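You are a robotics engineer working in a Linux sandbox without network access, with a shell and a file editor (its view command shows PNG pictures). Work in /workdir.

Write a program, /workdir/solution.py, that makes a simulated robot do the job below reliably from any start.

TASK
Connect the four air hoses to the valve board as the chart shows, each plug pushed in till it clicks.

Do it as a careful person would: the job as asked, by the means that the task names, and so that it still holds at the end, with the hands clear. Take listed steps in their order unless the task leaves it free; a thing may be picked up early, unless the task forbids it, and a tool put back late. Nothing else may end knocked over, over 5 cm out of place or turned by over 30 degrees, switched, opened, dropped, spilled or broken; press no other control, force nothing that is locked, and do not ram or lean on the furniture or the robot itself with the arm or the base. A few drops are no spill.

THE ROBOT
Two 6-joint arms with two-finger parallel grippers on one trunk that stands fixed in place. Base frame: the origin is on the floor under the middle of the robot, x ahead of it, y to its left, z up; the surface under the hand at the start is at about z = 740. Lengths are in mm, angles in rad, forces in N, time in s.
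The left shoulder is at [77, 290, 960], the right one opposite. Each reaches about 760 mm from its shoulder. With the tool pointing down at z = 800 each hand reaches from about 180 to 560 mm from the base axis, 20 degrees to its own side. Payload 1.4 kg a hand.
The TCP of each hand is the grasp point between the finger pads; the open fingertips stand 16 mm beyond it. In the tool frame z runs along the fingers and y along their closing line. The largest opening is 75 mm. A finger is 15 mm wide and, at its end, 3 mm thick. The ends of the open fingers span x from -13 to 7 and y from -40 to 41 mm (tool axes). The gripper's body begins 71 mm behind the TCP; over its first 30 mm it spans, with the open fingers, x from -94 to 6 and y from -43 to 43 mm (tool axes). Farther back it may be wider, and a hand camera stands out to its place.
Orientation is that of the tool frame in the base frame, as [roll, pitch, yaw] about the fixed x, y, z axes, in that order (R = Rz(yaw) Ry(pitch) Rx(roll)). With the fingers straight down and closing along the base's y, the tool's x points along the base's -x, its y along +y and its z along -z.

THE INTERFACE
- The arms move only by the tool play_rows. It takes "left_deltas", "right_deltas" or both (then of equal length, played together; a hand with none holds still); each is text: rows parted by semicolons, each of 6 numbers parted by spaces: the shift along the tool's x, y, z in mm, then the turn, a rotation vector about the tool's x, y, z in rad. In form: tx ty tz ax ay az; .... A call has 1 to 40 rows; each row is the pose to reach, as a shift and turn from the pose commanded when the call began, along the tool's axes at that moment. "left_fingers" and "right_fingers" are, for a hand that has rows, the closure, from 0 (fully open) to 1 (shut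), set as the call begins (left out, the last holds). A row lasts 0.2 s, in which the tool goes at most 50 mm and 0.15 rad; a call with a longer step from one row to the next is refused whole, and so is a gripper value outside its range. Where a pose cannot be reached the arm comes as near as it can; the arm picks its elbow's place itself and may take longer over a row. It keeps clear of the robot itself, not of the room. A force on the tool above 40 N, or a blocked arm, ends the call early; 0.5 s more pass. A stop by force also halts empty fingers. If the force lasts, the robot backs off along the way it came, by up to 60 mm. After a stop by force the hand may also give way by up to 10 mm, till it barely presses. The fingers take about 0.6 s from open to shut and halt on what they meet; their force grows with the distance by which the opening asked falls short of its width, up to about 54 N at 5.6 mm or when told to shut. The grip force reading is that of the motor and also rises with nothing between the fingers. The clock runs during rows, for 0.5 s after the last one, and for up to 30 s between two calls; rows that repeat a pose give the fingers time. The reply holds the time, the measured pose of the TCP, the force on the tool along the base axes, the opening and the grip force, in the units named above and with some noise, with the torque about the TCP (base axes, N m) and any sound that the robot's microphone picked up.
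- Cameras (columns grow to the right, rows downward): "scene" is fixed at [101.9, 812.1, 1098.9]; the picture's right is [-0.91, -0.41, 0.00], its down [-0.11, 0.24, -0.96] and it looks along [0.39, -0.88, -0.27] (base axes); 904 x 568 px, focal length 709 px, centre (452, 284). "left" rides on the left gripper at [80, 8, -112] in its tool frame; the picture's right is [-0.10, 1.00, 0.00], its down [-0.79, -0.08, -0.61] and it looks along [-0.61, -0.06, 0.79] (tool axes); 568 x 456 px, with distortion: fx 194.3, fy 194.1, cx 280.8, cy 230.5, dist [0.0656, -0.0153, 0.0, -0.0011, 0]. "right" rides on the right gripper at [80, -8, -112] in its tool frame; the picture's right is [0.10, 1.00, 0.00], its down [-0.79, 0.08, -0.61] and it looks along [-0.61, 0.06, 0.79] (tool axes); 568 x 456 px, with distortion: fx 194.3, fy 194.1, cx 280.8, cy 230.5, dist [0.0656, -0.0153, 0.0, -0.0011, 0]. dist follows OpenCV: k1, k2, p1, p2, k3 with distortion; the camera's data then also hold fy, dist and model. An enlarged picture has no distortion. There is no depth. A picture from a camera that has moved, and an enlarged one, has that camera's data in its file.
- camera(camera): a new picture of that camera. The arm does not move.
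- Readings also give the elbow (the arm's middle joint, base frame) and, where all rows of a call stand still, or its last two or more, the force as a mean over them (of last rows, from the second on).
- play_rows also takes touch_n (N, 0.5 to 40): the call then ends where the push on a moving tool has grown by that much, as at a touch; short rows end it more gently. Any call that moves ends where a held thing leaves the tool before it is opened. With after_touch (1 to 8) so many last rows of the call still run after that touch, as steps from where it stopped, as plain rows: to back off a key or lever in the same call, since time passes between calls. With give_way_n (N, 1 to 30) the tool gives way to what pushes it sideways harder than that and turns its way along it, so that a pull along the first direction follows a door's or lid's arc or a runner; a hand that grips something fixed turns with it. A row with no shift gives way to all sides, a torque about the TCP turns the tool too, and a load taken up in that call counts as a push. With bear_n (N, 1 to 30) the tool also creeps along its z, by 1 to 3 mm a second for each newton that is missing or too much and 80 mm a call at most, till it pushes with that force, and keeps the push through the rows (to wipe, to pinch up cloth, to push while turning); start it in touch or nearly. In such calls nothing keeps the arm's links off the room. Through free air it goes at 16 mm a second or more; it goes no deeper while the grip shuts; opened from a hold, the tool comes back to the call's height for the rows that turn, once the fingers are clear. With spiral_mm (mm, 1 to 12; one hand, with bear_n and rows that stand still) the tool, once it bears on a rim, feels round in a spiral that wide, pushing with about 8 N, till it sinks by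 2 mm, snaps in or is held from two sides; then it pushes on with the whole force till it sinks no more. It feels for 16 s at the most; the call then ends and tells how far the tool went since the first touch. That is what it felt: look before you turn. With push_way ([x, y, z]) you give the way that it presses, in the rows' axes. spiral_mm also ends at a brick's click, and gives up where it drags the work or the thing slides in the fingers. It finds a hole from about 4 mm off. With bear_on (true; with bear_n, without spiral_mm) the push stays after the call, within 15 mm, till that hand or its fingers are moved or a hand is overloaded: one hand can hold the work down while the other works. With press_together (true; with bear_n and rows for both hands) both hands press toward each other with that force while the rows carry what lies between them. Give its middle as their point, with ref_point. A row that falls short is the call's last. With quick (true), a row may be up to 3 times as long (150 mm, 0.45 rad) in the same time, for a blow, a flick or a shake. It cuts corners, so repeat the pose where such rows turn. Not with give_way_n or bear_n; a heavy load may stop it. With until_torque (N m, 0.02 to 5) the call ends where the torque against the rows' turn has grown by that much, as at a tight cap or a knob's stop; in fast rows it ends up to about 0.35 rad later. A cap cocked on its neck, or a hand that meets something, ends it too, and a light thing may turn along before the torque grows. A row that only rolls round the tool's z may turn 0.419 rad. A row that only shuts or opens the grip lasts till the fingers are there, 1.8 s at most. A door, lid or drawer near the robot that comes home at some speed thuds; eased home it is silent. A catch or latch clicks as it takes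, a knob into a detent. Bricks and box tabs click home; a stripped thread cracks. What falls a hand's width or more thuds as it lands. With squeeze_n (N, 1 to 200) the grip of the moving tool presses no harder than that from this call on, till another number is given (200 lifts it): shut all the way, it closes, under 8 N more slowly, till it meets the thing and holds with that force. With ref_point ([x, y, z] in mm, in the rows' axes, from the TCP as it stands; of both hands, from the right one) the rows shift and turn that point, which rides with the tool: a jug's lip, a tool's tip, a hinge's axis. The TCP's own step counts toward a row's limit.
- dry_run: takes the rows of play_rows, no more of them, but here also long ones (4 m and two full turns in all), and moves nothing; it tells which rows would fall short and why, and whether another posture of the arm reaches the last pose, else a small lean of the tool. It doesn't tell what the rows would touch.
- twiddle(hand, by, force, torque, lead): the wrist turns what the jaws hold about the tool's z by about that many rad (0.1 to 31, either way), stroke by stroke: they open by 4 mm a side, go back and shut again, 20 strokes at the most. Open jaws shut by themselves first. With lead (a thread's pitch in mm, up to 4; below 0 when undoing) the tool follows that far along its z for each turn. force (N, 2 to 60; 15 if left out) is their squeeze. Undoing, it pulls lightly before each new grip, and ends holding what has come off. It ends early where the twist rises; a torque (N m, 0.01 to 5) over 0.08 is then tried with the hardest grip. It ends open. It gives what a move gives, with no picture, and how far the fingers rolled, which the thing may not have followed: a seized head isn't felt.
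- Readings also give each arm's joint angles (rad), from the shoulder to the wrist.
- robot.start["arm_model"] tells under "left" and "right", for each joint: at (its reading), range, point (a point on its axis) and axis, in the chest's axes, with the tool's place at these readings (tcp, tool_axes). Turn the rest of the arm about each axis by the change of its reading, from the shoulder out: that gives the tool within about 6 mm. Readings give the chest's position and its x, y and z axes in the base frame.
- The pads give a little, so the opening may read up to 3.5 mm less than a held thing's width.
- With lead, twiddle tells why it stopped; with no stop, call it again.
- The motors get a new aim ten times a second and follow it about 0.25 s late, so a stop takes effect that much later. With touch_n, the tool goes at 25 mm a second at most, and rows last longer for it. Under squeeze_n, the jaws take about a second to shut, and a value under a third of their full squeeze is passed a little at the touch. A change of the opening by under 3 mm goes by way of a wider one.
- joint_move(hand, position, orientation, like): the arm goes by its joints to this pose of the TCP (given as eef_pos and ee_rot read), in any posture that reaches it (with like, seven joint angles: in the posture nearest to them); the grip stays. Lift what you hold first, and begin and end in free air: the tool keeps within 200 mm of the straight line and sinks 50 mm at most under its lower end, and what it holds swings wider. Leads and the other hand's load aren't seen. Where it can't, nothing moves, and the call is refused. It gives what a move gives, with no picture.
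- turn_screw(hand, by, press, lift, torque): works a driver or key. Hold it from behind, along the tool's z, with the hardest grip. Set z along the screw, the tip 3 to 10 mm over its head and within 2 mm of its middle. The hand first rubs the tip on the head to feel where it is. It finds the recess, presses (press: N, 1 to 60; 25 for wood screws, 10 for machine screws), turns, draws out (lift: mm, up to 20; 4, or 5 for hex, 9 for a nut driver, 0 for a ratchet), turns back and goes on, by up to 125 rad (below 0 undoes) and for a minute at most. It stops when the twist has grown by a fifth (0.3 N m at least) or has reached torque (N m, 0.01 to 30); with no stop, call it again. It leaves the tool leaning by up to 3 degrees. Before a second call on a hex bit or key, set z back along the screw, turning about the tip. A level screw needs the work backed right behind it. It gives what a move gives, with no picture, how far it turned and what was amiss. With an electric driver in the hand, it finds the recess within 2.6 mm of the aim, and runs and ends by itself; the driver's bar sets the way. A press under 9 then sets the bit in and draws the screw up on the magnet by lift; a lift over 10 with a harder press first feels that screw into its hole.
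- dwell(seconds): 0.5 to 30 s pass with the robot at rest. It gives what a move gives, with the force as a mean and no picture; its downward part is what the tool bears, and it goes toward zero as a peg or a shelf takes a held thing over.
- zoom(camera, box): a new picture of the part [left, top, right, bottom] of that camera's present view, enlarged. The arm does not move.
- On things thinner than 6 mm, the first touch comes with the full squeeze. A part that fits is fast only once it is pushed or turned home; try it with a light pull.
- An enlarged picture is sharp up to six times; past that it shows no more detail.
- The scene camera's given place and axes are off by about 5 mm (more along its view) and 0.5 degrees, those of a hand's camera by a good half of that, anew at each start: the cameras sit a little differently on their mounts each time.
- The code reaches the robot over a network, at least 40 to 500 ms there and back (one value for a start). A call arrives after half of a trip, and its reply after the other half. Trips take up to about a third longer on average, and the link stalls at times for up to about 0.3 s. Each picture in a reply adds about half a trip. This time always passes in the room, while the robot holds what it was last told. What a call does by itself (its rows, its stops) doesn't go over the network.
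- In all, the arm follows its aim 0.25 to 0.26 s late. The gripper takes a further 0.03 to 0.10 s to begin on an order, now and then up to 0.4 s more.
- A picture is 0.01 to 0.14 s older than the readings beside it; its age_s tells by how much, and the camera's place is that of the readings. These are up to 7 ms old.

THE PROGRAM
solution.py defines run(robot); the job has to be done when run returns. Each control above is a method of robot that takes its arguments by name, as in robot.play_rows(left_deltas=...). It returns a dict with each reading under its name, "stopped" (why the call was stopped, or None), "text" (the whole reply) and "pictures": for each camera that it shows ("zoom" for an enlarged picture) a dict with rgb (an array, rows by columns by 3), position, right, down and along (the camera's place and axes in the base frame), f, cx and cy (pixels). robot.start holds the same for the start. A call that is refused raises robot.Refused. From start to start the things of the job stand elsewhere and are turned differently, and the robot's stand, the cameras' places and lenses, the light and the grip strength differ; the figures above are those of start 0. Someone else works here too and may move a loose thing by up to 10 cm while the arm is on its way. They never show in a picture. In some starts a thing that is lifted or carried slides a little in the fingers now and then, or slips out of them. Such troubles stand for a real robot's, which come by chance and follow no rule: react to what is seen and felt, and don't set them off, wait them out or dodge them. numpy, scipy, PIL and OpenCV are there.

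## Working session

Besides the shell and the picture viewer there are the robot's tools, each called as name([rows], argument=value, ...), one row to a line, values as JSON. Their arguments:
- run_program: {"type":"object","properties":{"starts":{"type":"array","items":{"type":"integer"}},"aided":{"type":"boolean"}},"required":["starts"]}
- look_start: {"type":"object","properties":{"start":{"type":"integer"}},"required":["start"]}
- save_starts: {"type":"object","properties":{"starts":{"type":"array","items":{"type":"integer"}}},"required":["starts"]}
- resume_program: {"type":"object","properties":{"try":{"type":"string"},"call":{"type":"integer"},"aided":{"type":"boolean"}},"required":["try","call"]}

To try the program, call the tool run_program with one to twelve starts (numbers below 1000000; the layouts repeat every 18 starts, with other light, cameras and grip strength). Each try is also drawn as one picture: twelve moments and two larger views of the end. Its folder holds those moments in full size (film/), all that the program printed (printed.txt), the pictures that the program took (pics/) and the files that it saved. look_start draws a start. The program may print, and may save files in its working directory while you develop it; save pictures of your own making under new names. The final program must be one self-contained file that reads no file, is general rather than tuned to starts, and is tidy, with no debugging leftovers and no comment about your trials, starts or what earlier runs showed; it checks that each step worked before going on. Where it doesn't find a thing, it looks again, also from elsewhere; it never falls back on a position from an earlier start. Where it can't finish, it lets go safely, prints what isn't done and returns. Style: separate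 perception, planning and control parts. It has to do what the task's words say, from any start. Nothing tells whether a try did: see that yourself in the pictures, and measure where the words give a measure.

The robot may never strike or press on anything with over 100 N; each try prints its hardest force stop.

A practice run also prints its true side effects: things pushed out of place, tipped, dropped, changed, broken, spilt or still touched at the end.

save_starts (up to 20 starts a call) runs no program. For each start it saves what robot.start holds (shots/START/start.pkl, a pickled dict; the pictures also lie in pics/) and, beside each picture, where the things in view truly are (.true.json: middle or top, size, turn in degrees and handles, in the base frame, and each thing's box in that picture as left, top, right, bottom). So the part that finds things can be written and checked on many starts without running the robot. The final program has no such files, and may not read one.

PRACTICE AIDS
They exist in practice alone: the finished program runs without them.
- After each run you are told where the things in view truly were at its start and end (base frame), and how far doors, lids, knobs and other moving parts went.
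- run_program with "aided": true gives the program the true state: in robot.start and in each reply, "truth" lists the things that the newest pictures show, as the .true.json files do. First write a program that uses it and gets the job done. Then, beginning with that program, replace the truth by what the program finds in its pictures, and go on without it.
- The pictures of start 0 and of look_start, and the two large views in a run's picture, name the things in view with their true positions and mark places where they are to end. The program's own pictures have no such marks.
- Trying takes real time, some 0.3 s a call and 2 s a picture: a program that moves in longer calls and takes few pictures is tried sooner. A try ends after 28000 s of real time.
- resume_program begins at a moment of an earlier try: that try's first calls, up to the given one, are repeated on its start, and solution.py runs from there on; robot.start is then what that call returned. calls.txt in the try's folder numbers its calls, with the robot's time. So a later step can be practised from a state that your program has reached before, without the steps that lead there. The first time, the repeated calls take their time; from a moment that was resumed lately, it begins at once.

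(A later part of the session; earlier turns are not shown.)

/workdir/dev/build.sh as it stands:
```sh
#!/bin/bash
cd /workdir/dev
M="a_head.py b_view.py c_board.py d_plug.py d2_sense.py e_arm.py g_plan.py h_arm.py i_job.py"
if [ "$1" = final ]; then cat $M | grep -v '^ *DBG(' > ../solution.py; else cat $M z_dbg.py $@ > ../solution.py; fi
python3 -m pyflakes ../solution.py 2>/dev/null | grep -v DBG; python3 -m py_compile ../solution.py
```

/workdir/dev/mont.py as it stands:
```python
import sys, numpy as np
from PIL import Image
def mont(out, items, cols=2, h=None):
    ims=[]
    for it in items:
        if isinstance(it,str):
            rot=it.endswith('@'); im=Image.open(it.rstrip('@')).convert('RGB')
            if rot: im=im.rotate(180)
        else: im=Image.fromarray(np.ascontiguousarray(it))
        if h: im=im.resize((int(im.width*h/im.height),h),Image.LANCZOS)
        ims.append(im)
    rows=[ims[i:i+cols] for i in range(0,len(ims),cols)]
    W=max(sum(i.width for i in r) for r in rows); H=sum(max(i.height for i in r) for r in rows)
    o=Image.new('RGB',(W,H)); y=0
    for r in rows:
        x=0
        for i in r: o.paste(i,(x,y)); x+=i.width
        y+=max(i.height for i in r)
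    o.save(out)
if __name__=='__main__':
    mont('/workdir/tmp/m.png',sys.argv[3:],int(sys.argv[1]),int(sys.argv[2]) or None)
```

```bash
cd /workdir/dev; cat g_plan.py h_arm.py
```

```text
# ======================================================================================================
# Planning
# ======================================================================================================
@dataclass
class Grip:
    """A way to take a lying plug: the tool's pose in the plug's level frame, and the way in."""
    lean: float
    roll: float
    skew: float
    gap: float
    tool: Pose
    up: np.ndarray
    cost: float

    @property
    def turned_back(self):
        return abs(self.skew) > np.pi / 2


def make_grip(lean, roll, skew):
    """Angles in degrees: fingers leaning along the plug, tipped to its side, and askew to it (shutting turns it)."""
    askew = abs((skew + 90) % 180 - 90)
    cost = ((lean - 35) / 14) ** 2 * (abs(skew) < 90) + (roll / 15) ** 2 + (askew / 17) ** 2
    lean, roll, skew, askew = np.radians([lean, roll, skew, askew])
    gap = 2 * HEX_CORNER / np.cos(askew) + 19 * np.tan(askew) + 9.5
    depth = (HEX_FLAT - (gap / 2 + 1) * abs(np.sin(roll))) / np.cos(roll)
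    tipped = Pose(np.zeros(3), turn([0, 0, skew]) @ turn([roll, 0, 0]))
    upright = tool_pose([-1.0, 0, -depth], 0, lean)
    return Grip(lean, roll, skew, gap, tipped @ upright.moved(-upright.R @ FINGER_TIP), tipped.R[:, 2], cost)


LEANS = (35, 28, 42)
PLUGGING_GRIPS = [make_grip(*angles) for angles in
                  itertools.product(LEANS, (0, 8, -8, 16, -16), (0, 8, -8, 16, -16, 24, -24))]
LAYING_GRIPS = [make_grip(*angles) for angles in
                itertools.product((0, 15, 28), (0, 10, -10, 18, -18), (0, 15, -15, 180, 165, -165))]
HOVER = 70.0


def hand_points(gap):
    """Points on the outside of the fingers, the gripper's body and the camera, in the tool's frame."""
    z = np.linspace(FINGER_DEPTHS[0], FINGER_DEPTHS[-1], 12)
    front, thickness = (np.interp(z, FINGER_DEPTHS, sizes) for sizes in (FINGER_FRONTS, FINGER_THICKNESS))
    fingers = [np.c_[FINGER_TIP[0] + (front - FINGER_TIP[0]) * share, side * (gap / 2 + 2 + (thickness - 2) * width), z]
               for share, width in ((0, 1), (0.5, 0.7), (1, 0)) for side in (-1, 1)]
    body = list(itertools.product(np.linspace(-94, 6, 6), (-43, 43), (-74, -101)))
    camera = CAMERA_MIDDLE + CAMERA_HALF * np.array(list(itertools.product((-1, 0, 1), repeat=3)))
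    return np.concatenate([*fingers, body, camera])


def fixtures(seated):
    """Boxes, as lowest and highest corner, round the board, what stands beside and behind it, and seated plugs."""
    boxes = [((0, -PLATE_HALF, -50), (70, PLATE_HALF, BLOCK_TOP)), ((10, -92, -50), (70, 92, 102)),
             ((PLATE_FRONT, -PLATE_HALF - 8, -50), (80, PLATE_HALF + 8, PLATE_TOP)),
             ((-5, -700, -50), (200, -250, 55)), ((55, -700, -50), (300, 700, 120)), ((85, -700, -50), (300, 700, 300))]
    boxes += [((-40, PORT_Y[port] - 9, PORT_Z - 9), (0, PORT_Y[port] + 9, PORT_Z + 9)) for port in seated]
    return np.array(boxes, float)


def clearance(points, boxes):
    """The least distance from each set of points to the boxes; below zero inside one."""
    beyond = np.maximum(boxes[:, 0] - points[..., None, :], points[..., None, :] - boxes[:, 1])
    distance = np.linalg.norm(np.maximum(beyond, 0), axis=-1) + np.minimum(beyond.max(-1), 0)
    return distance.min((-1, -2))


def finger_room(grip):
    """Points of the room that the fingers pass on their way down and in, in the plug's level frame."""
    across = np.linspace(HEX_CORNER + 2.5, grip.gap / 2 + 3, 4)
    points = np.array(list(itertools.product((-9, -4, 1, 6, 11), np.r_[across, -across], (-5, 2, 10, 20, 32))), float)
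    return points @ turn([0, 0, grip.skew]).T + np.outer(points[:, 2], [*grip.up[:2], 0])


@dataclass
class Step:
    """Take a plug with an arm, and either push it into a port or lay it down at a better place."""
    arm: object
    plug: Plug
    grip: Grip
    cost: float
    port: int = None
    place: Pose = None


class Planner:
    """Chooses the next step from what lies where, what each arm can reach and what has failed so far."""

    def __init__(self, arms, chart):
        self.arms, self.chart = arms, chart
        self.seated, self.failures = set(), []
        self.middle = {arm.hand: arm.model.solve(tool_pose([-110, 40 * arm.side, 40], 0, 0.5), arm.chain.zero)[0]
                       for arm in arms}
        self.pushers = {(arm.hand, port) for arm in arms for port in range(len(PORT_Y)) if self.can_push(arm, port)}

    def reaches(self, arm, poses, margin=0.05):
        return arm.model.solve(poses, self.middle[arm.hand], margin)[1] < 1

    def can_push(self, arm, port):
        poses = [plug_at_port(port, SEATED_DEPTH + 25) @ make_grip(lean, 0, 0).tool for lean in LEANS]
        return PORT_Y[port] * arm.side > -100 and self.reaches(arm, stack(poses)).all()

    def open_ports(self, colour):
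        return [port for port, wanted in enumerate(self.chart) if wanted == colour and port not in self.seated]

    def grip_costs(self, arm, plug, grips, table=None):
        """What speaks against each grip: awkward angles, a narrow pass by the board, and things under the fingers."""
        level = plug.pose.levelled()
        tools = level @ stack([grip.tool for grip in grips])
        ups = np.array([grip.up for grip in grips]) @ level.R.T
        hands = np.array([tools[i](hand_points(grip.gap)) for i, grip in enumerate(grips)])
        room = np.min([clearance(hands + height * ups[:, None], fixtures(self.seated)) for height in (0, 18, 36)], 0)
        costs = np.array([grip.cost for grip in grips]) + (np.clip(8 - room, 0, None) / 4) ** 2
        usable = np.flatnonzero(room > 0)
        for height, margin in ((0, 0.05), (HOVER, 0.035)):
            if len(usable):
                usable = usable[self.reaches(arm, tools.moved(height * ups)[usable], margin)]
        if table is not None and len(usable):
            points = level(np.array([finger_room(grips[i]) for i in usable]))
            blocked = table.cluttered(points, plug).reshape(points.shape[:2])
            for other in table.plugs:
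                if np.linalg.norm(other.pose.p - plug.pose.p) > 12:
                    blocked |= np.linalg.norm(points - other.pose([18, 0, 0]), axis=-1) < 11
            costs[usable] += 2.5 * np.sqrt(blocked.sum(1) / 4)
        return np.where(np.isin(np.arange(len(grips)), usable), costs, np.inf)

    def best_grip(self, arm, plug, grips, table=None):
        costs = self.grip_costs(arm, plug, grips, table)
        for hand, colour, place, grip in self.failures:
            if (hand, colour) == (arm.hand, plug.colour) and np.linalg.norm(place - plug.pose.p) < 40:
                costs += [1.0 + (other is grip) for other in grips]
        return grips[costs.argmin()], costs.min()

    def second_end_cost(self, other, port, last_port):
        """How hard the hose's other plug will be to take, once the hose has drawn it towards `port`."""
        way = (other.pose.p - port_point(port))[:2]
        drawn = max(np.linalg.norm(way) - HOSE_SPAN, 0)
        x, y = other.pose.p[:2] - drawn * unit(way)
        plug = Plug(other.colour, flat_pose(min(x, -min(drawn, 80)), y, HEX_FLAT, other.pose.heading), 1)
        costs = [self.best_grip(arm, plug, PLUGGING_GRIPS)[1] for arm in self.arms if (arm.hand, last_port) in self.pushers]
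        return min([5.0, *costs])

    def plugging_steps(self, table):
        for plug, arm in itertools.product(table.plugs, self.arms):
            ports = self.open_ports(plug.colour)
            grip, cost = self.best_grip(arm, plug, PLUGGING_GRIPS, table)
            others = [other for other in table.plugs if other.colour == plug.colour and other is not plug]
            for port in ports:
                if np.isinf(cost) or (arm.hand, port) not in self.pushers:
                    continue
                outlook = min(-plug.pose.p[0], 110) / 25
                if len(ports) == 1:
                    outlook += 1.0
                elif others:
                    last_port = sum(ports) - port
                    crossed = (others[0].pose.p[1] - plug.pose.p[1]) * (PORT_Y[last_port] - PORT_Y[port]) < 0
                    outlook += 2.0 * crossed + 0.6 * self.second_end_cost(others[0], port, last_port)
                else:
                    outlook += 4.0
                yield Step(arm, plug, grip, cost + outlook, port=port)

    def places(self, plug, table):
        """Places from which a plug could be taken to its port with ease, and what speaks against each."""
        ports = self.open_ports(plug.colour)
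        places = stack([flat_pose(x, y, HEX_FLAT, plug.pose.heading + swing) for x, y, swing in itertools.product(
            (-80, -110, -140, -170), np.arange(-240, 281, 40), np.radians(np.arange(-75, 76, 25)))])
        plain = places @ make_grip(35, 0, 0).tool
        handy = np.any([self.reaches(arm, plain, 0.3) for arm in self.arms
                        if any((arm.hand, port) in self.pushers for port in ports)], 0)
        for port in self.seated:
            if self.chart[port] == plug.colour:
                handy &= np.linalg.norm(places.p - port_point(port), axis=1) < HOSE_SPAN
        places = places[handy]
        around = np.array(list(itertools.product(np.arange(-14, 30, 4), np.arange(-20, 21, 4), (-5, 10))), float)
        points = np.array([places[i](around) for i in range(len(places.p))]).reshape(-1, len(around), 3)
        clutter = table.cluttered(points, plug).reshape(points.shape[:2]).sum(1) if len(points) else 0
        shift, swing = places.p - plug.pose.p, np.abs(wrap(places.heading - plug.pose.heading))
        backward = np.clip(-shift @ plug.pose.R[:, 0], 0, None)
        return places, np.sqrt(clutter / 4) + np.linalg.norm(shift, axis=1) / 120 + backward / 150 + 0.7 * swing

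    def laying_steps(self, plug, table):
        places, drawbacks = self.places(plug, table)
        for arm, turned_back in itertools.product(self.arms, (False, True)):
            grip, cost = self.best_grip(arm, plug, [g for g in LAYING_GRIPS if g.turned_back == turned_back], table)
            if np.isfinite(cost) and len(drawbacks):
                tools = places @ make_grip(np.degrees(grip.lean), 0, 180 * turned_back).tool
                total = np.where(self.reaches(arm, tools), drawbacks, np.inf)
                yield Step(arm, plug, grip, 8.0 + cost + total.min(), place=places[total.argmin()])

    def next_step(self, table):
        steps = list(self.plugging_steps(table))
        if not steps or min(step.cost for step in steps) > 8.5:
            steps += [step for plug in table.plugs for step in self.laying_steps(plug, table)]
        return min((step for step in steps if np.isfinite(step.cost)), key=lambda step: step.cost, default=None)


# ======================================================================================================
# Control: one arm
# ======================================================================================================
class Link:
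    """The robot's controls, keeping the newest readings and counting the clicks that were heard."""

    def __init__(self, robot):
        self.robot, self.readings, self.clicks = robot, robot.start, 0

    def call(self, control, **arguments):
        reply = getattr(self.robot, control)(**arguments)
        heard = " ".join(line for line in reply["text"].splitlines() if line.startswith("heard"))
        self.clicks += "snap" in heard or "click" in heard
        if "left_eef_pos" in reply:
            self.readings = reply
        return reply


class Arm:
    """Moves one arm to true poses in the board's frame, making up for its soft joints and their friction."""

    def __init__(self, link, hand):
        start = link.robot.start
        self.link, self.hand, self.side = link, hand, 1 if hand == "left" else -1
        self.chain = Chain(start, hand)
        self.lens = start["pictures"][hand]
        self.model = Calibration(self.chain, read_pose(start, hand).inverse() @ camera_pose(self.lens))
        self.extra_lag = np.zeros((2, 6))
        self.aim = None

    def reading(self, name):
        return self.link.readings[f"{self.hand}_{name}"]

    def posture(self, tool=None):
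        """The joint readings, made finer by the tool's pose, which is given to more digits."""
        tool = tool or read_pose(self.link.readings, self.hand)
        return self.chain.solve(tool, np.array(self.reading("joint angles"))[JOINTS])[0]

    @property
    def tool(self):
        return self.model.tool(self.posture())

    @property
    def holds_plug(self):
        return 11.5 < self.reading("finger_gap") < 17.8

    def look(self, point, zoom):
        """An enlarged picture about `point`, placed by the calibration, and the posture it was taken in."""
        size = np.array(self.lens["rgb"].shape[1::-1])
        x, y, depth = self.model.camera(self.posture()).inverse()(point)
        flat = np.array([x, y]) / max(depth, 1.0)
        radial = min(flat @ flat, 2.5)
        bulge = 1 + np.dot(self.lens["dist"][:2], [radial, radial ** 2]) if "dist" in self.lens else 1
        half = size / zoom / 2
        middle = np.clip(flat * bulge * self.lens["f"] + [self.lens["cx"], self.lens["cy"]], half, size - half)
        box = [int(round(edge)) for edge in (*(middle - half), *(middle + half))]
        picture = self.link.call("zoom", camera=self.hand, box=box)["pictures"]["zoom"]
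        q = self.posture(camera_pose(picture) @ self.model.mount.inverse())
        return View(picture["rgb"], self.model.camera(q), picture["f"], np.array([picture["cx"], picture["cy"]])), q

    def take_aim(self):
        """Make the motors' aim known by setting it to where the arm is."""
        aim = np.clip(self.posture(), *(self.chain.limits.T + [[0.02], [-0.02]]))
        pose = self.chain.tool(aim)
        self.link.call("joint_move", hand=self.hand, position=pose.p.tolist(),
                       orientation=Rotation.from_matrix(pose.R).as_euler("xyz").tolist(),
                       like=np.insert(aim, 2, 0).tolist())
        self.aim = aim

    def play(self, aims, gap=None):
        """Lead the motors through these joint aims, a row each; False if the robot ended the call early."""
        if self.aim is None:
            self.take_aim()
        path = [self.aim]
        for aim in np.clip(aims, *(self.chain.limits.T + [[0.005], [-0.005]])):
            step = self.chain.tool(path[-1]).step_to(self.chain.tool(aim))
            parts = int(max(np.linalg.norm(step[:3]) / 44, np.linalg.norm(step[3:]) / 0.135)) + 1
            path += list(np.linspace(path[-1], aim, parts + 1)[1:])
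        fingers = {} if gap is None else {self.hand + "_fingers": 1 - gap / FULL_GAP}
        for first in range(1, len(path), 40):
            part = np.array(path[first:first + 40])
            rows = self.chain.tool(self.aim).inverse() @ self.chain.tool(part)
            text = "; ".join(" ".join(f"{value:.5f}" for value in row) for row in np.c_[rows.p, turn_of(rows.R)])
            reply = self.link.call("play_rows", **{self.hand + "_deltas": text}, **fingers)
            self.aim = part[-1]
            if reply["stopped"] or "out of reach" in reply["text"]:
                self.aim = self.posture() if "now the measured one" in reply["text"] else None
                return False
        return True

    def set_gap(self, gap):
        if self.aim is None:
            self.take_aim()
        return self.play([self.aim] * 6, gap)

    def follow(self, postures, gap=None, free=True):
        """Bring the joints through these postures, each aim leading by as much as friction holds its joint back."""
        before = self.posture()
        lag = self.chain.friction(postures[-1]) + self.extra_lag
        lead = np.zeros(6) if self.aim is None else np.clip(self.aim - before, *lag)
        changes, aims = np.diff([before, *postures], axis=0), []
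        for change, posture in zip(changes, postures):
            lead = np.clip(lead + 14 * change, *lag)
            aims.append(posture + lead)
        done = self.play(aims + aims[-1:] * 3, gap)
        if done and free and len(postures) < 4:
            after = self.posture()
            moved = np.array([after - before < -0.003, after - before > 0.003]) & (lead == lag)
            self.extra_lag = np.clip(self.extra_lag + 0.25 * moved * (postures[-1] - after), -0.012, 0.012)
        return done

    def move(self, *poses, step=35.0, **options):
        """Go along straight lines through `poses`; False if they are out of reach or the robot stopped."""
        q = self.posture()
        here, postures = self.model.tool(q), []
        for pose in poses:
            way = here.step_to(pose)
            parts = int(max(np.linalg.norm(way[:3]), 290 * np.linalg.norm(way[3:])) / step) + 1
            for share in np.arange(1, parts + 1) / parts:
                q, miss = self.model.solve(here.changed(way * share), q)
                if miss > 30:
                    return False
                postures.append(q)
            here = pose
        return self.follow(postures, **options)

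    def travel(self, pose, height=115.0, **options):
        """Go to `pose` by way of a height at which the fingers pass over everything."""
        ends = [end.moved([0, 0, height - end.p[2]]) for end in (self.tool, pose) if end.p[2] < height - 5]
        return self.move(*ends, pose, **options)

    def settle(self, pose, point, within, tries=6):
        """Bring a point of the tool to where `pose` has it, to `within` along the board's axes if it can."""
        for _ in range(tries):
            if np.all(np.abs(self.tool(point) - pose(point)) < within):
                break
            if not self.move(pose, step=12.0):
                return False
        return True

    def press(self, pose, point, force):
        """Hold `pose` while a point of the tool pushes with `force`: each aim leads by its joint's torque."""
        q = self.model.solve(pose, self.posture())[0]
        torque = self.chain.jacobian(q, point)[:3].T @ (self.model.board().R @ force)
        return self.play([q + torque / STIFFNESS])
```

```bash
cd /workdir/dev; cat i_job.py z_dbg.py ld.py show.py
```

```text
# ======================================================================================================
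# Control: the job
# ======================================================================================================
# Poses for the left hand (the right one mirrors them): x, y, z of the TCP, heading and lean in degrees.
PARKED = (-200, 390, 240, 0, 0)
BOARD_LOOKS = ((-135, 20, 190, 0, 25), (-135, 20, 190, 0, 45), (-145, 180, 160, -25, 35), (-135, -100, 160, 25, 35),
               (-75, 120, 120, 0, 35), (-75, -60, 120, 0, 35), (-125, -50, 130, 45, 35), (-175, 100, 250, 0, 0),
               (-125, 50, 130, -60, 35))
CHART_LOOKS = ((-125, 20, 290, 0, 52), (-125, 120, 290, 0, 52), (-125, 120, 230, 35, 45), (-125, -20, 230, -45, 45))
TABLE_LOOKS = {"left": ((-190, 170, 240, 0, 0), (-110, 250, 200, 0, 0), (-200, 130, 170, 0, 5)),
               "right": ((-110, 170, 230, 0, 0), (-190, 250, 200, 0, 0), (-120, 130, 170, 0, -5))}
HELD_SPREAD = (6.0, 2.5, 5.0, 0.5, 0.25, 0.06)
PUSH_FORCES = np.arange(7.5, 31, 2.5)


class Setback(Exception):
    """A step went wrong; the job goes on from a new look at the table."""


def require(condition, trouble):
    if not condition:
        raise Setback(trouble)


def posed(arm, x, y, z, heading, lean):
    return tool_pose([x, y * arm.side, z], np.radians(heading) * arm.side, np.radians(lean))


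class Job:
    def __init__(self, robot):
        self.link = Link(robot)
        self.arms = [Arm(self.link, hand) for hand in HANDS]
        self.tints, self.planner = {}, None

    def sight(self, arm, point, zoom):
        view = arm.look(point, zoom)[0]
        return Sight(view, Colours(view.rgb, self.tints[arm.hand]))

    def park(self, arm):
        for _ in range(3):
            if arm.travel(posed(arm, *PARKED)):
                return

    # Getting one's bearings
    def calibrate(self, arm):
        """Look at the board from many postures to learn where the arm and its camera truly are."""
        for shift in (0, 40, -40):
            for x, y, *rest in BOARD_LOOKS:
                known = len(arm.model.sightings)
                pose = posed(arm, x, y + shift, *rest) if known else posed(arm, x - 40, y + shift, 220, *rest[1:])
                if not arm.travel(pose, gap=0):
                    continue
                eye = arm.model.camera(arm.posture()).p
                ahead = eye[1] - 0.5 * eye[0] * np.tan(pose.heading)
                view, q = arm.look([-20, np.clip(ahead, -120, 120), 40], 1.7 if known else 1.4)
                fix = (track_board(view) if known > 3 else None) or find_board(view)
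                if fix is not None:
                    arm.model.learn(q, fix)
                    if arm.hand not in self.tints:
                        self.tints[arm.hand] = table_tint(fix.view)
            if len(arm.model.sightings) >= 7:
                return
        raise Setback(f"the {arm.hand} hand's camera doesn't find the valve board")

    def find_chart(self, arm):
        for look in CHART_LOOKS:
            arm.travel(posed(arm, *look), gap=0)
            for y, zoom in ((0, 2.3), (70, 2.8), (-70, 2.8)):
                sight = self.sight(arm, [190, y, 150], zoom)
                chart = read_chart(sight.view, sight.colours)
                if chart is not None:
                    return chart
        return None

    def prepare(self):
        chart = None
        for arm in self.arms:
            self.park(arm)
        for arm in self.arms:
            self.calibrate(arm)
            chart = chart or self.find_chart(arm)
            self.park(arm)
        require(chart, "the chart can't be read")
        self.planner = Planner(self.arms, chart)
        print("Chart:", ", ".join(f"{name} {colour}" for name, colour in zip(PORT_NAMES, chart)))

    def survey(self, first_round=0):
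        """Look at the table from above with both hands, and again from elsewhere while a plug is missing."""
        table = Table([])
        for turn_ in range(first_round, first_round + 3):
            for arm in self.arms:
                arm.travel(posed(arm, *TABLE_LOOKS[arm.hand][turn_ % 3]), gap=0)
            for arm, y in itertools.product(self.arms, (200, -130)):
                table.sights.append(self.sight(arm, [-115, y * arm.side, 0], 2.3))
            wanted = {colour: len(self.planner.open_ports(colour)) for colour in COLOURS}
            table.plugs = [plug for colour, count in wanted.items() if count
                           for plug in find_plugs(table.sights, colour, self.planner.seated, count)]
            if len(table.plugs) == sum(wanted.values()):
                break
        return table

    # Handling a plug
    def look_at_plug(self, arm, plug, zoom):
        """The plug as a close picture shows it, and that picture."""
        sight = self.sight(arm, plug.pose.p, zoom)
        seen = refit_plug(sight, plug.colour, plug.pose.levelled(), (6.0, 6.0, 4.0, 0.3, 0.15, 0.3), [np.zeros(6)])
        if seen.quality < 0.7:
            near = lying_plugs(sight.view, sight.colours, plug.colour, plug.pose.p[:2] - 45, plug.pose.p[:2] + 45,
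                               (6.0, 6.0, 5.0, 0.3, 0.15, 0.4))
            seen = max([seen, *near], key=lambda other: other.quality)
        require(seen.quality > 0.45, f"the {plug.colour} plug isn't where it was")
        return seen, sight

    def pick(self, step, table):
        """Take the step's plug and lift it; returns its pose in the tool's frame."""
        arm, plug, grip = step.arm, step.plug, step.grip
        grips = PLUGGING_GRIPS if step.place is None else [g for g in LAYING_GRIPS if g.turned_back == grip.turned_back]

        def above(height):
            level = plug.pose.levelled()
            return (level @ grip.tool).moved(level.R @ grip.up * height)

        require(arm.travel(above(HOVER), gap=48), "the way to the plug is barred")
        plug, sight = self.look_at_plug(arm, plug, 3.2)
        require(np.linalg.norm(plug.pose.p - step.plug.pose.p) < 25, f"the {plug.colour} plug has moved")
        grip, cost = self.planner.best_grip(arm, plug, grips, Table(table.sights + [sight], table.plugs))
        require(np.isfinite(cost), f"the {plug.colour} plug can't be taken as it lies")
        step.grip = grip
        require(arm.move(above(26), step=20.0, gap=grip.gap + 6), "the way to the plug is barred")
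        plug = self.look_at_plug(arm, plug, 4.0)[0]
        DBG('pick', arm, plug, grip, cost)
        require(arm.move(above(17), gap=grip.gap) and arm.settle(above(17), FINGER_TIP, [1.3, 1.3, 4]),
                "the way to the plug is barred")
        sink = 3.5 + max(plug.pose.p[2] - HEX_FLAT - 1.5, 0)
        require(arm.move(above(-sink), step=4.0, free=False), "the fingers don't get down to the plug")
        DBG('down', arm, above(0))
        arm.set_gap(0)
        DBG('shut', arm, above(0))
        require(arm.holds_plug, f"the fingers missed the {plug.colour} plug")
        upright = make_grip(np.degrees(grip.lean), 0, 180 * grip.turned_back).tool.inverse()
        held = Pose((arm.tool.inverse()(plug.pose.p)) * [1, 0, 1], upright.R @ turn([-grip.roll, 0, 0]))
        require(arm.move(above(25), above(HOVER), step=12.0) and arm.holds_plug, f"the {plug.colour} plug slipped out")
        return held

    def look_in_hand(self, arm, colour, held, point, zoom):
        """The held plug's pose in the tool's frame, and the picture that shows it."""
        sight = self.sight(arm, point, zoom)
        in_hand = Sight(sight.view.seen_from(arm.model.seat()), sight.colours)
        plug = refit_plug(in_hand, colour, held, HELD_SPREAD, [np.zeros(6)])
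        if plug.quality < 0.72:
            starts = [(x, 0, z, roll, pitch, 0) for x, z in ((0, 0), (0, -3), (0, 3), (-5, 0), (5, 0))
                      for roll in (0, 0.35, -0.35) for pitch in (0, -0.2)]
            plug = refit_plug(in_hand, colour, held, HELD_SPREAD, starts)
        DBG('held', plug, held)
        require(plug.quality > 0.45, f"the {colour} plug sits badly in the fingers")
        return plug.pose, sight.view

    @staticmethod
    def upright_tool(plug, held):
        """The tool's pose that puts the held plug on the axis of `plug`, with the fingers closing level."""
        tool = plug @ held.inverse()
        side = plug.R.T @ tool.R[:, 1]
        return plug @ Pose(np.zeros(3), turn([-np.arctan(side[2] / side[1]), 0, 0])) @ held.inverse()

    def enter(self, arm, port, colour, held):
        """Lead the pin into the port's mouth; returns the plug's pose in the tool's frame."""
        def tool_at(depth):
            return self.upright_tool(plug_at_port(port, depth).moved(shift), held)

        shift = np.zeros(3)
        for dy, dz in ((0, 0), (0, 0), (0, 1.5), (0, -1.5), (1.5, 0), (-1.5, 0), (0, 3), (0, -3)):
            require(arm.move(tool_at(-12), step=12.0) and arm.holds_plug, f"the {colour} plug slipped out")
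            held, view = self.look_in_hand(arm, colour, held, arm.tool(held([20, 0, 3])), 5.0)
            mouth = locate_port(view, port)
            shift = (0 if mouth is None else mouth - port_point(port)) + np.array([0, dy, dz])
            room = clearance(tool_at(SEATED_DEPTH)(hand_points(2 * HEX_CORNER)), fixtures(()))
            DBG('mouth', mouth, shift, room)
            require(room > 1 and self.planner.reaches(arm, tool_at(SEATED_DEPTH)), f"the {colour} plug has slid too far")
            tip = held(PIN_TIP)
            require(arm.settle(tool_at(-3.5), tip, [1.5, 0.7, 0.7], 8), f"the {colour} plug slipped out")
            DBG('tip', arm, held, tool_at(0))
            for depth in (0.0, 3.0, 6.0):
                require(arm.move(tool_at(depth), step=2.0, free=False), f"the {colour} plug slipped out")
                DBG('tip', arm, held, tool_at(0))
            require(arm.press(tool_at(6.0), tip, [5.0, 0, 0]) and arm.holds_plug, f"the {colour} plug slipped out")
            DBG('tip', arm, held, tool_at(0))
            if arm.tool(tip)[0] > 5.0:
                return held
        raise Setback(f"the {colour} plug doesn't go into {PORT_NAMES[port]}")

    def push_home(self, arm, port, held):
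        """Push along the plug, harder step by step, till it clicks; True if it did."""
        tip, clicks = held(PIN_TIP), self.link.clicks
        line = (arm.tool(tip) - port_point(port)) * [0, 1, 1]
        pose = self.upright_tool(plug_at_port(port, SEATED_DEPTH).moved(line), held)
        for force in PUSH_FORCES:
            pushed = arm.press(pose, tip, [force, 0, 0])
            DBG('push', force, arm, held, pose)
            astray = np.abs(pose.step_to(arm.tool)[1:]) > [9, 9, 0.15, 0.12, 0.12]
            if self.link.clicks > clicks or not pushed or astray.any():
                break
        arm.press(pose, tip, [2.0, 0, 0])
        return self.link.clicks > clicks

    def let_go(self, arm):
        """Open the fingers a little and draw them up and back, clear of what they held."""
        arm.play([arm.posture()])
        arm.set_gap(max(arm.reading("finger_gap") + 10, 27))
        tool = arm.tool
        back = min(-45 - tool.p[0], 0)
        arm.move(tool.moved([0.3 * back, 0, 25]), tool.moved([back, 0, max(115 - tool.p[2], 25)]), step=15.0)

    def plug_in(self, step, held):
        arm, port, colour = step.arm, step.port, step.plug.colour
        lifted, before = arm.tool, self.upright_tool(plug_at_port(port, -45).moved([0, 0, 30]), held)
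        way = [lifted.moved([min(-70 - lifted.p[0], 0), 0, 0]), before]
        require(arm.move(*way, step=22.0) and arm.holds_plug, f"the {colour} plug slipped out")
        for _ in range(3):
            held = self.enter(arm, port, colour, held)
            if self.push_home(arm, port, held):
                self.planner.seated.add(port)
                return self.let_go(arm)
        raise Setback(f"the {colour} plug doesn't click into {PORT_NAMES[port]}")

    def lay_down(self, arm, place, held):
        tool = self.upright_tool(place, held)
        over = tool.moved([0, 0, HOVER - 10])
        if arm.move(over, step=20.0) and arm.holds_plug:
            arm.move(tool.moved([0, 0, 15]), tool.moved([0, 0, -1]), step=10.0, free=False)
        self.let_go(arm)

    def set_aside(self, arm):
        """Put down whatever the fingers still hold, on the table before the board."""
        if arm.reading("finger_gap") > 2 and arm.reading("gripper_force") > 10:
            tool = arm.tool
            lowest = (tool.R @ FINGER_TIP)[2]
            if tool.p[2] + lowest > 12:
                back = tool.moved([min(-50 - tool.p[0], 0), 0, 0])
                aside = back.moved([min(-100 - back.p[0], 0), 0, 0])
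                arm.move(back, aside, aside.moved([0, 0, 1 - lowest - aside.p[2]]), step=12.0, free=False)
        self.let_go(arm)

    def take_step(self, step, table):
        self.park(self.arms[1 - self.arms.index(step.arm)])
        try:
            held = self.pick(step, table)
            if step.place is None:
                self.plug_in(step, held)
                print(f"The {step.plug.colour} hose has clicked into {PORT_NAMES[step.port]}.")
            else:
                self.lay_down(step.arm, step.place, held)
                print(f"A {step.plug.colour} plug has been laid within better reach.")
        except Setback as setback:
            print(f"Setback: {setback}.")
            self.planner.failures.append((step.arm.hand, step.plug.colour, step.plug.pose.p, step.grip))
            self.set_aside(step.arm)
        self.park(step.arm)

    def connect_all(self):
        idle = 0
        for _ in range(24):
            if len(self.planner.seated) == len(PORT_Y) or idle == 2:
                return
            table = self.survey(idle)
            step = self.planner.next_step(table)
            DBG('plan', table, step)
            idle = idle + 1 if step is None else 0
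            if step is not None:
                self.take_step(step, table)

    def finish(self):
        for arm in self.arms:
            self.park(arm)
        left = [name for port, name in enumerate(PORT_NAMES) if self.planner is None or port not in self.planner.seated]
        print("Not done: no plug has clicked into " + ", ".join(left) if left else "All four hoses are connected.")


def run(robot):
    job = Job(robot)
    try:
        job.prepare()
        job.connect_all()
    except Setback as setback:
        print(f"Stopping: {setback}.")
    job.finish()


import pickle, time
class Recorder:
    def __init__(s, robot):
        s.robot = robot; s.start = robot.start; s.Refused = robot.Refused; s.log = [('start', {}, robot.start)]; s.notes = []
    def __getattr__(s, name):
        def call(**kw):
            try: r = getattr(s.robot, name)(**kw)
            except s.Refused as e:
                LOG('REFUSED', name, str(e)[:300]); raise
            s.log.append((name, kw, r))
            extra = [l for l in r['text'].split('\n') if (not l.startswith(('left_', 'right_', 'left j', 'right j', 'chest', 'clock', 'truth', 'stops so')) and name not in ('zoom', 'camera')) or l.startswith('heard')]
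            if extra: LOG('  TEXT', ' | '.join(extra)[:300])
            return r
        return call
def LOG(*a):
    print(len(REC.log) - 1, *a, file=LOGF, flush=True)
def DBG(kind, *a):
    d = np.degrees
    if kind == 'plan':
        table, s = a
        LOG('PLUGS', ' '.join(f'{p.colour[0]}({p.pose.p[0]:.0f},{p.pose.p[1]:.0f},{d(p.pose.heading):.0f};{p.quality:.1f})' for p in table.plugs), 'cpu %.0f real %.0f' % (time.process_time(), time.time() - T0))
        if s: LOG('STEP', s.arm.hand, s.plug.colour, s.plug.pose.p.round(), 'port', s.port is not None and PORT_NAMES[s.port], 'place', s.place and (s.place.p.round(), d(s.place.heading).round()), 'grip', d([s.grip.lean, s.grip.roll, s.grip.skew]).round(), 'cost %.1f' % s.cost)
        REC.notes.append((len(REC.log) - 1, 'plan', [(p.colour, p.pose.p, p.pose.R) for p in table.plugs], sorted(JOB.planner.seated), {a.hand: a.model.values for a in JOB.arms}, JOB.tints))
    elif kind == 'pick':
        arm, p, g, c = a; LOG('  pick', p.pose.p, d(turn_of(p.pose.levelled().R.T @ p.pose.R))[:2], 'h %.0f q %.2f' % (d(p.pose.heading), p.quality), 'grip', d([g.lean, g.roll, g.skew]).round(), 'cost %.1f' % c)
    elif kind in ('down', 'shut'):
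        arm, pose = a; e = pose.step_to(arm.tool); LOG('  ' + kind, e[:3], d(e[3:]), 'F', arm.reading('contact_force'), 'gap', arm.reading('finger_gap'), arm.reading('gripper_force'))
    elif kind == 'held':
        p, h = a; e = h.inverse() @ p.pose; LOG('  held', p.pose.p, 'change', e.p, d(turn_of(e.R)), 'q %.2f' % p.quality)
        REC.notes.append((len(REC.log) - 1, 'held', p.colour, p.pose.p, p.pose.R, h.p, h.R))
    elif kind == 'tip':
        arm, held, pose = a; t = held(PIN_TIP); LOG('    tip', arm.tool(t) - pose(t), 'F', arm.reading('contact_force'))
    elif kind == 'push':
        f, arm, held, pose = a; t = held(PIN_TIP); LOG('    push', f, arm.tool(t) - pose(t), d(pose.step_to(arm.tool)[3:]), 'F', arm.reading('contact_force'))
    else: LOG('  ' + kind, *a)
_run, _init, _print = run, Job.__init__, print
def _jobinit(self, robot):
    global JOB
    JOB = self; _init(self, robot)
Job.__init__ = _jobinit
def print(*a, **k):
    _print(*a, **k)
    if not k: LOG('>>', *a)
def run(robot):
    global REC, LOGF, T0
    np.set_printoptions(precision=1, suppress=True, linewidth=200)
    REC = Recorder(robot); LOGF = open('dbg.txt', 'w'); T0 = time.time()
    try:
        _run(REC); REC.camera(camera='scene')
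    finally:
        pickle.dump(REC.log, open('log.pkl', 'wb')); pickle.dump(REC.notes, open('notes.pkl', 'wb'))
import pickle,sys,time,os
for f in ('a_head','b_view','c_board','d_plug','d2_sense','e_arm','g_plan','h_arm','i_job','dbg'): exec(open('/workdir/dev/'+f+'.py').read())
from mont import mont
np.set_printoptions(precision=2,suppress=True,linewidth=200)
def load(run): return pickle.load(open(f'/workdir/runs/{run}/log.pkl','rb'))
def toolview(L,i):
    """view with the camera in the nominal tool frame"""
    h=L[i][1]['camera']; st=L[0][2]; p=L[i][2]['pictures']['zoom']
    return View(p['rgb'],read_pose(st,h).inverse()@camera_pose(st['pictures'][h]),p['f'],np.array([p['cx'],p['cy']]))
def replay_views(L,hand,upto=10**9,learn=True):
    """all zooms of a hand with q; learns the calibration from wide ones"""
    st=L[0][2]; ch=Chain(st,hand); cal=Calibration(ch,read_pose(st,hand).inverse()@camera_pose(st['pictures'][hand])); last=st; out={}
    for i,(n,kw,r) in enumerate(L[:upto]):
        if hand+'_eef_pos' in r: last=r
        if n=='zoom' and kw['camera']==hand:
            p=r['pictures']['zoom']; q=ch.solve(camera_pose(p)@cal.mount.inverse(),np.array(last[hand+'_joint angles'])[JOINTS])[0]
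            v=View(p['rgb'],cal.camera(q),p['f'],np.array([p['cx'],p['cy']])); fix=None
            if learn and p['f']<560:
                fix=(track_board(v) if len(cal.sightings)>3 else None) or find_board(v)
                if fix: cal.learn(q,fix)
            out[i]=(v,q,fix)
    return cal,{i:(v.seen_from(cal.camera(q)),q,f) for i,(v,q,f) in out.items()}
import sys,pickle,numpy as np
from mont import mont
L=pickle.load(open(f'/workdir/runs/{sys.argv[1]}/log.pkl','rb'))
cols=int(sys.argv[2]); H=int(sys.argv[3]) or None
ids=[int(a) for a in sys.argv[4:]]
if not ids: print([(i,l[1].get('camera')) for i,l in enumerate(L) if l[0] in('zoom','camera')])
ims=[]
for i in ids:
    n,kw,r=L[i]; p=list(r['pictures'].values())[0]['rgb']
    ims.append(p if kw.get('camera')=='scene' else p[::-1,::-1])
if ims: mont('/workdir/tmp/m.png',ims,cols,H)
```

```bash
cd /workdir/dev; ./build.sh; ls /workdir/runs | tail -5
```

```text
008_start18
009_start18
010_start18
011_start25
011_start3
```

run_program(starts=[18], aided=true)

```text
start 18: the program ran to its end; ended at 3263 s after 1852 calls; force stops 0; side effects: none; picture: runs/012_start18/film.png
truly, at the start (base frame, mm): blue air hose middle [399.0, -84.0, 743.0]; blue hose plug middle [392.0, 97.0, 747.0], turned 84.0 degrees; blue hose plug middle [406.0, -264.0, 747.0], turned 81.0 degrees; red air hose middle [318.0, -56.0, 743.0]; red hose plug middle [302.0, 124.0, 747.0], turned 97.0 degrees; red hose plug middle [335.0, -235.0, 747.0], turned 78.0 degrees; yellow air hose middle [353.0, 144.0, 743.0]; yellow hose plug middle [356.0, 325.0, 747.0], turned 79.0 degrees; yellow hose plug middle [350.0, -36.0, 747.0], turned 78.0 degrees; green air hose middle [425.0, 19.0, 743.0]; green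 hose plug middle [439.0, 199.0, 747.0], turned 71.0 degrees; green hose plug middle [410.0, -161.0, 747.0], turned 83.0 degrees; blue handle middle [311.0, -345.0, 757.0], turned 84.0 degrees; yellow handle middle [347.0, -345.0, 757.0], turned 84.0 degrees; black handle middle [383.0, -345.0, 757.0], turned 84.0 degrees; handle board middle [383.0, -345.0, 745.0], turned -90.0 degrees
truly, at the end (base frame, mm): blue air hose middle [372.0, 88.0, 753.0]; blue hose plug middle [363.0, 230.0, 747.0], turned -29.0 degrees; blue hose plug middle [465.0, 74.0, 786.0], turned 122.0 degrees; red air hose middle [292.0, 130.0, 746.0]; red hose plug middle [385.0, 206.0, 748.0], turned -177.0 degrees; red hose plug middle [377.0, 28.0, 755.0], turned -152.0 degrees; yellow air hose middle [328.0, 28.0, 746.0]; yellow hose plug middle [425.0, 27.0, 748.0], turned 115.0 degrees; yellow hose plug middle [399.0, -9.0, 757.0], turned 87.0 degrees; green air hose middle [364.0, -39.0, 753.0]; green hose plug middle [466.0, -75.0, 786.0], turned -57.0 degrees; green hose plug middle [337.0, -150.0, 748.0], turned -156.0 degrees; blue handle middle [311.0, -345.0, 757.0], turned 84.0 degrees; yellow handle middle [347.0, -345.0, 757.0], turned 84.0 degrees; black handle middle [383.0, -345.0, 757.0], turned 84.0 degrees; handle board middle [383.0, -345.0, 745.0], turned -90.0 degrees
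truly, parts that move: air supply valve turns from 0 (shut) to 90 (open) degrees: 90 at the start, 90 to 90 on the way, 90 at the end; pressure knob turns from 0 (shut) to 180 (open) degrees: 90 at the start, 90 to 90 on the way, 90 at the end
Chart: C1 red, C2 blue, 1A blue, 1B red, 2A yellow, 2B green, L1 green, L2 yellow
Setback: the green plug doesn't click into 2B.
Setback: the green plug doesn't click into L1.
Setback: the fingers missed the blue plug.
The green hose has clicked into 2B.
The blue hose has clicked into 1A.
Setback: the blue plug doesn't go into C2.
Setback: the blue plug doesn't click into C2.
Setback: the green plug doesn't go into L1.
Setback: the green plug doesn't click into L1.
Setback: the yellow plug doesn't click into 2A.
Setback: the fingers missed the yellow plug.
Setback: the yellow plug doesn't go into 2A.
Setback: the fingers missed the yellow plug.
Setback: the fingers missed the red plug.
Setback: the yellow plug doesn't click into 2A.
Setback: the fingers missed the yellow plug.
Setback: the red plug doesn't click into 1B.
Setback: the fingers missed the yellow plug.
Setback: the way to the plug is barred.
Setback: the red plug doesn't go into C1.
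Setback: the red plug sits badly in the fingers.
Setback: the red plug doesn't go into C1.
Setback: the fingers missed the green plug.
Setback: the red plug doesn't click into C1.
Not done: no plug has clicked into C1, C2, 1B, 2A, L1, L2
```

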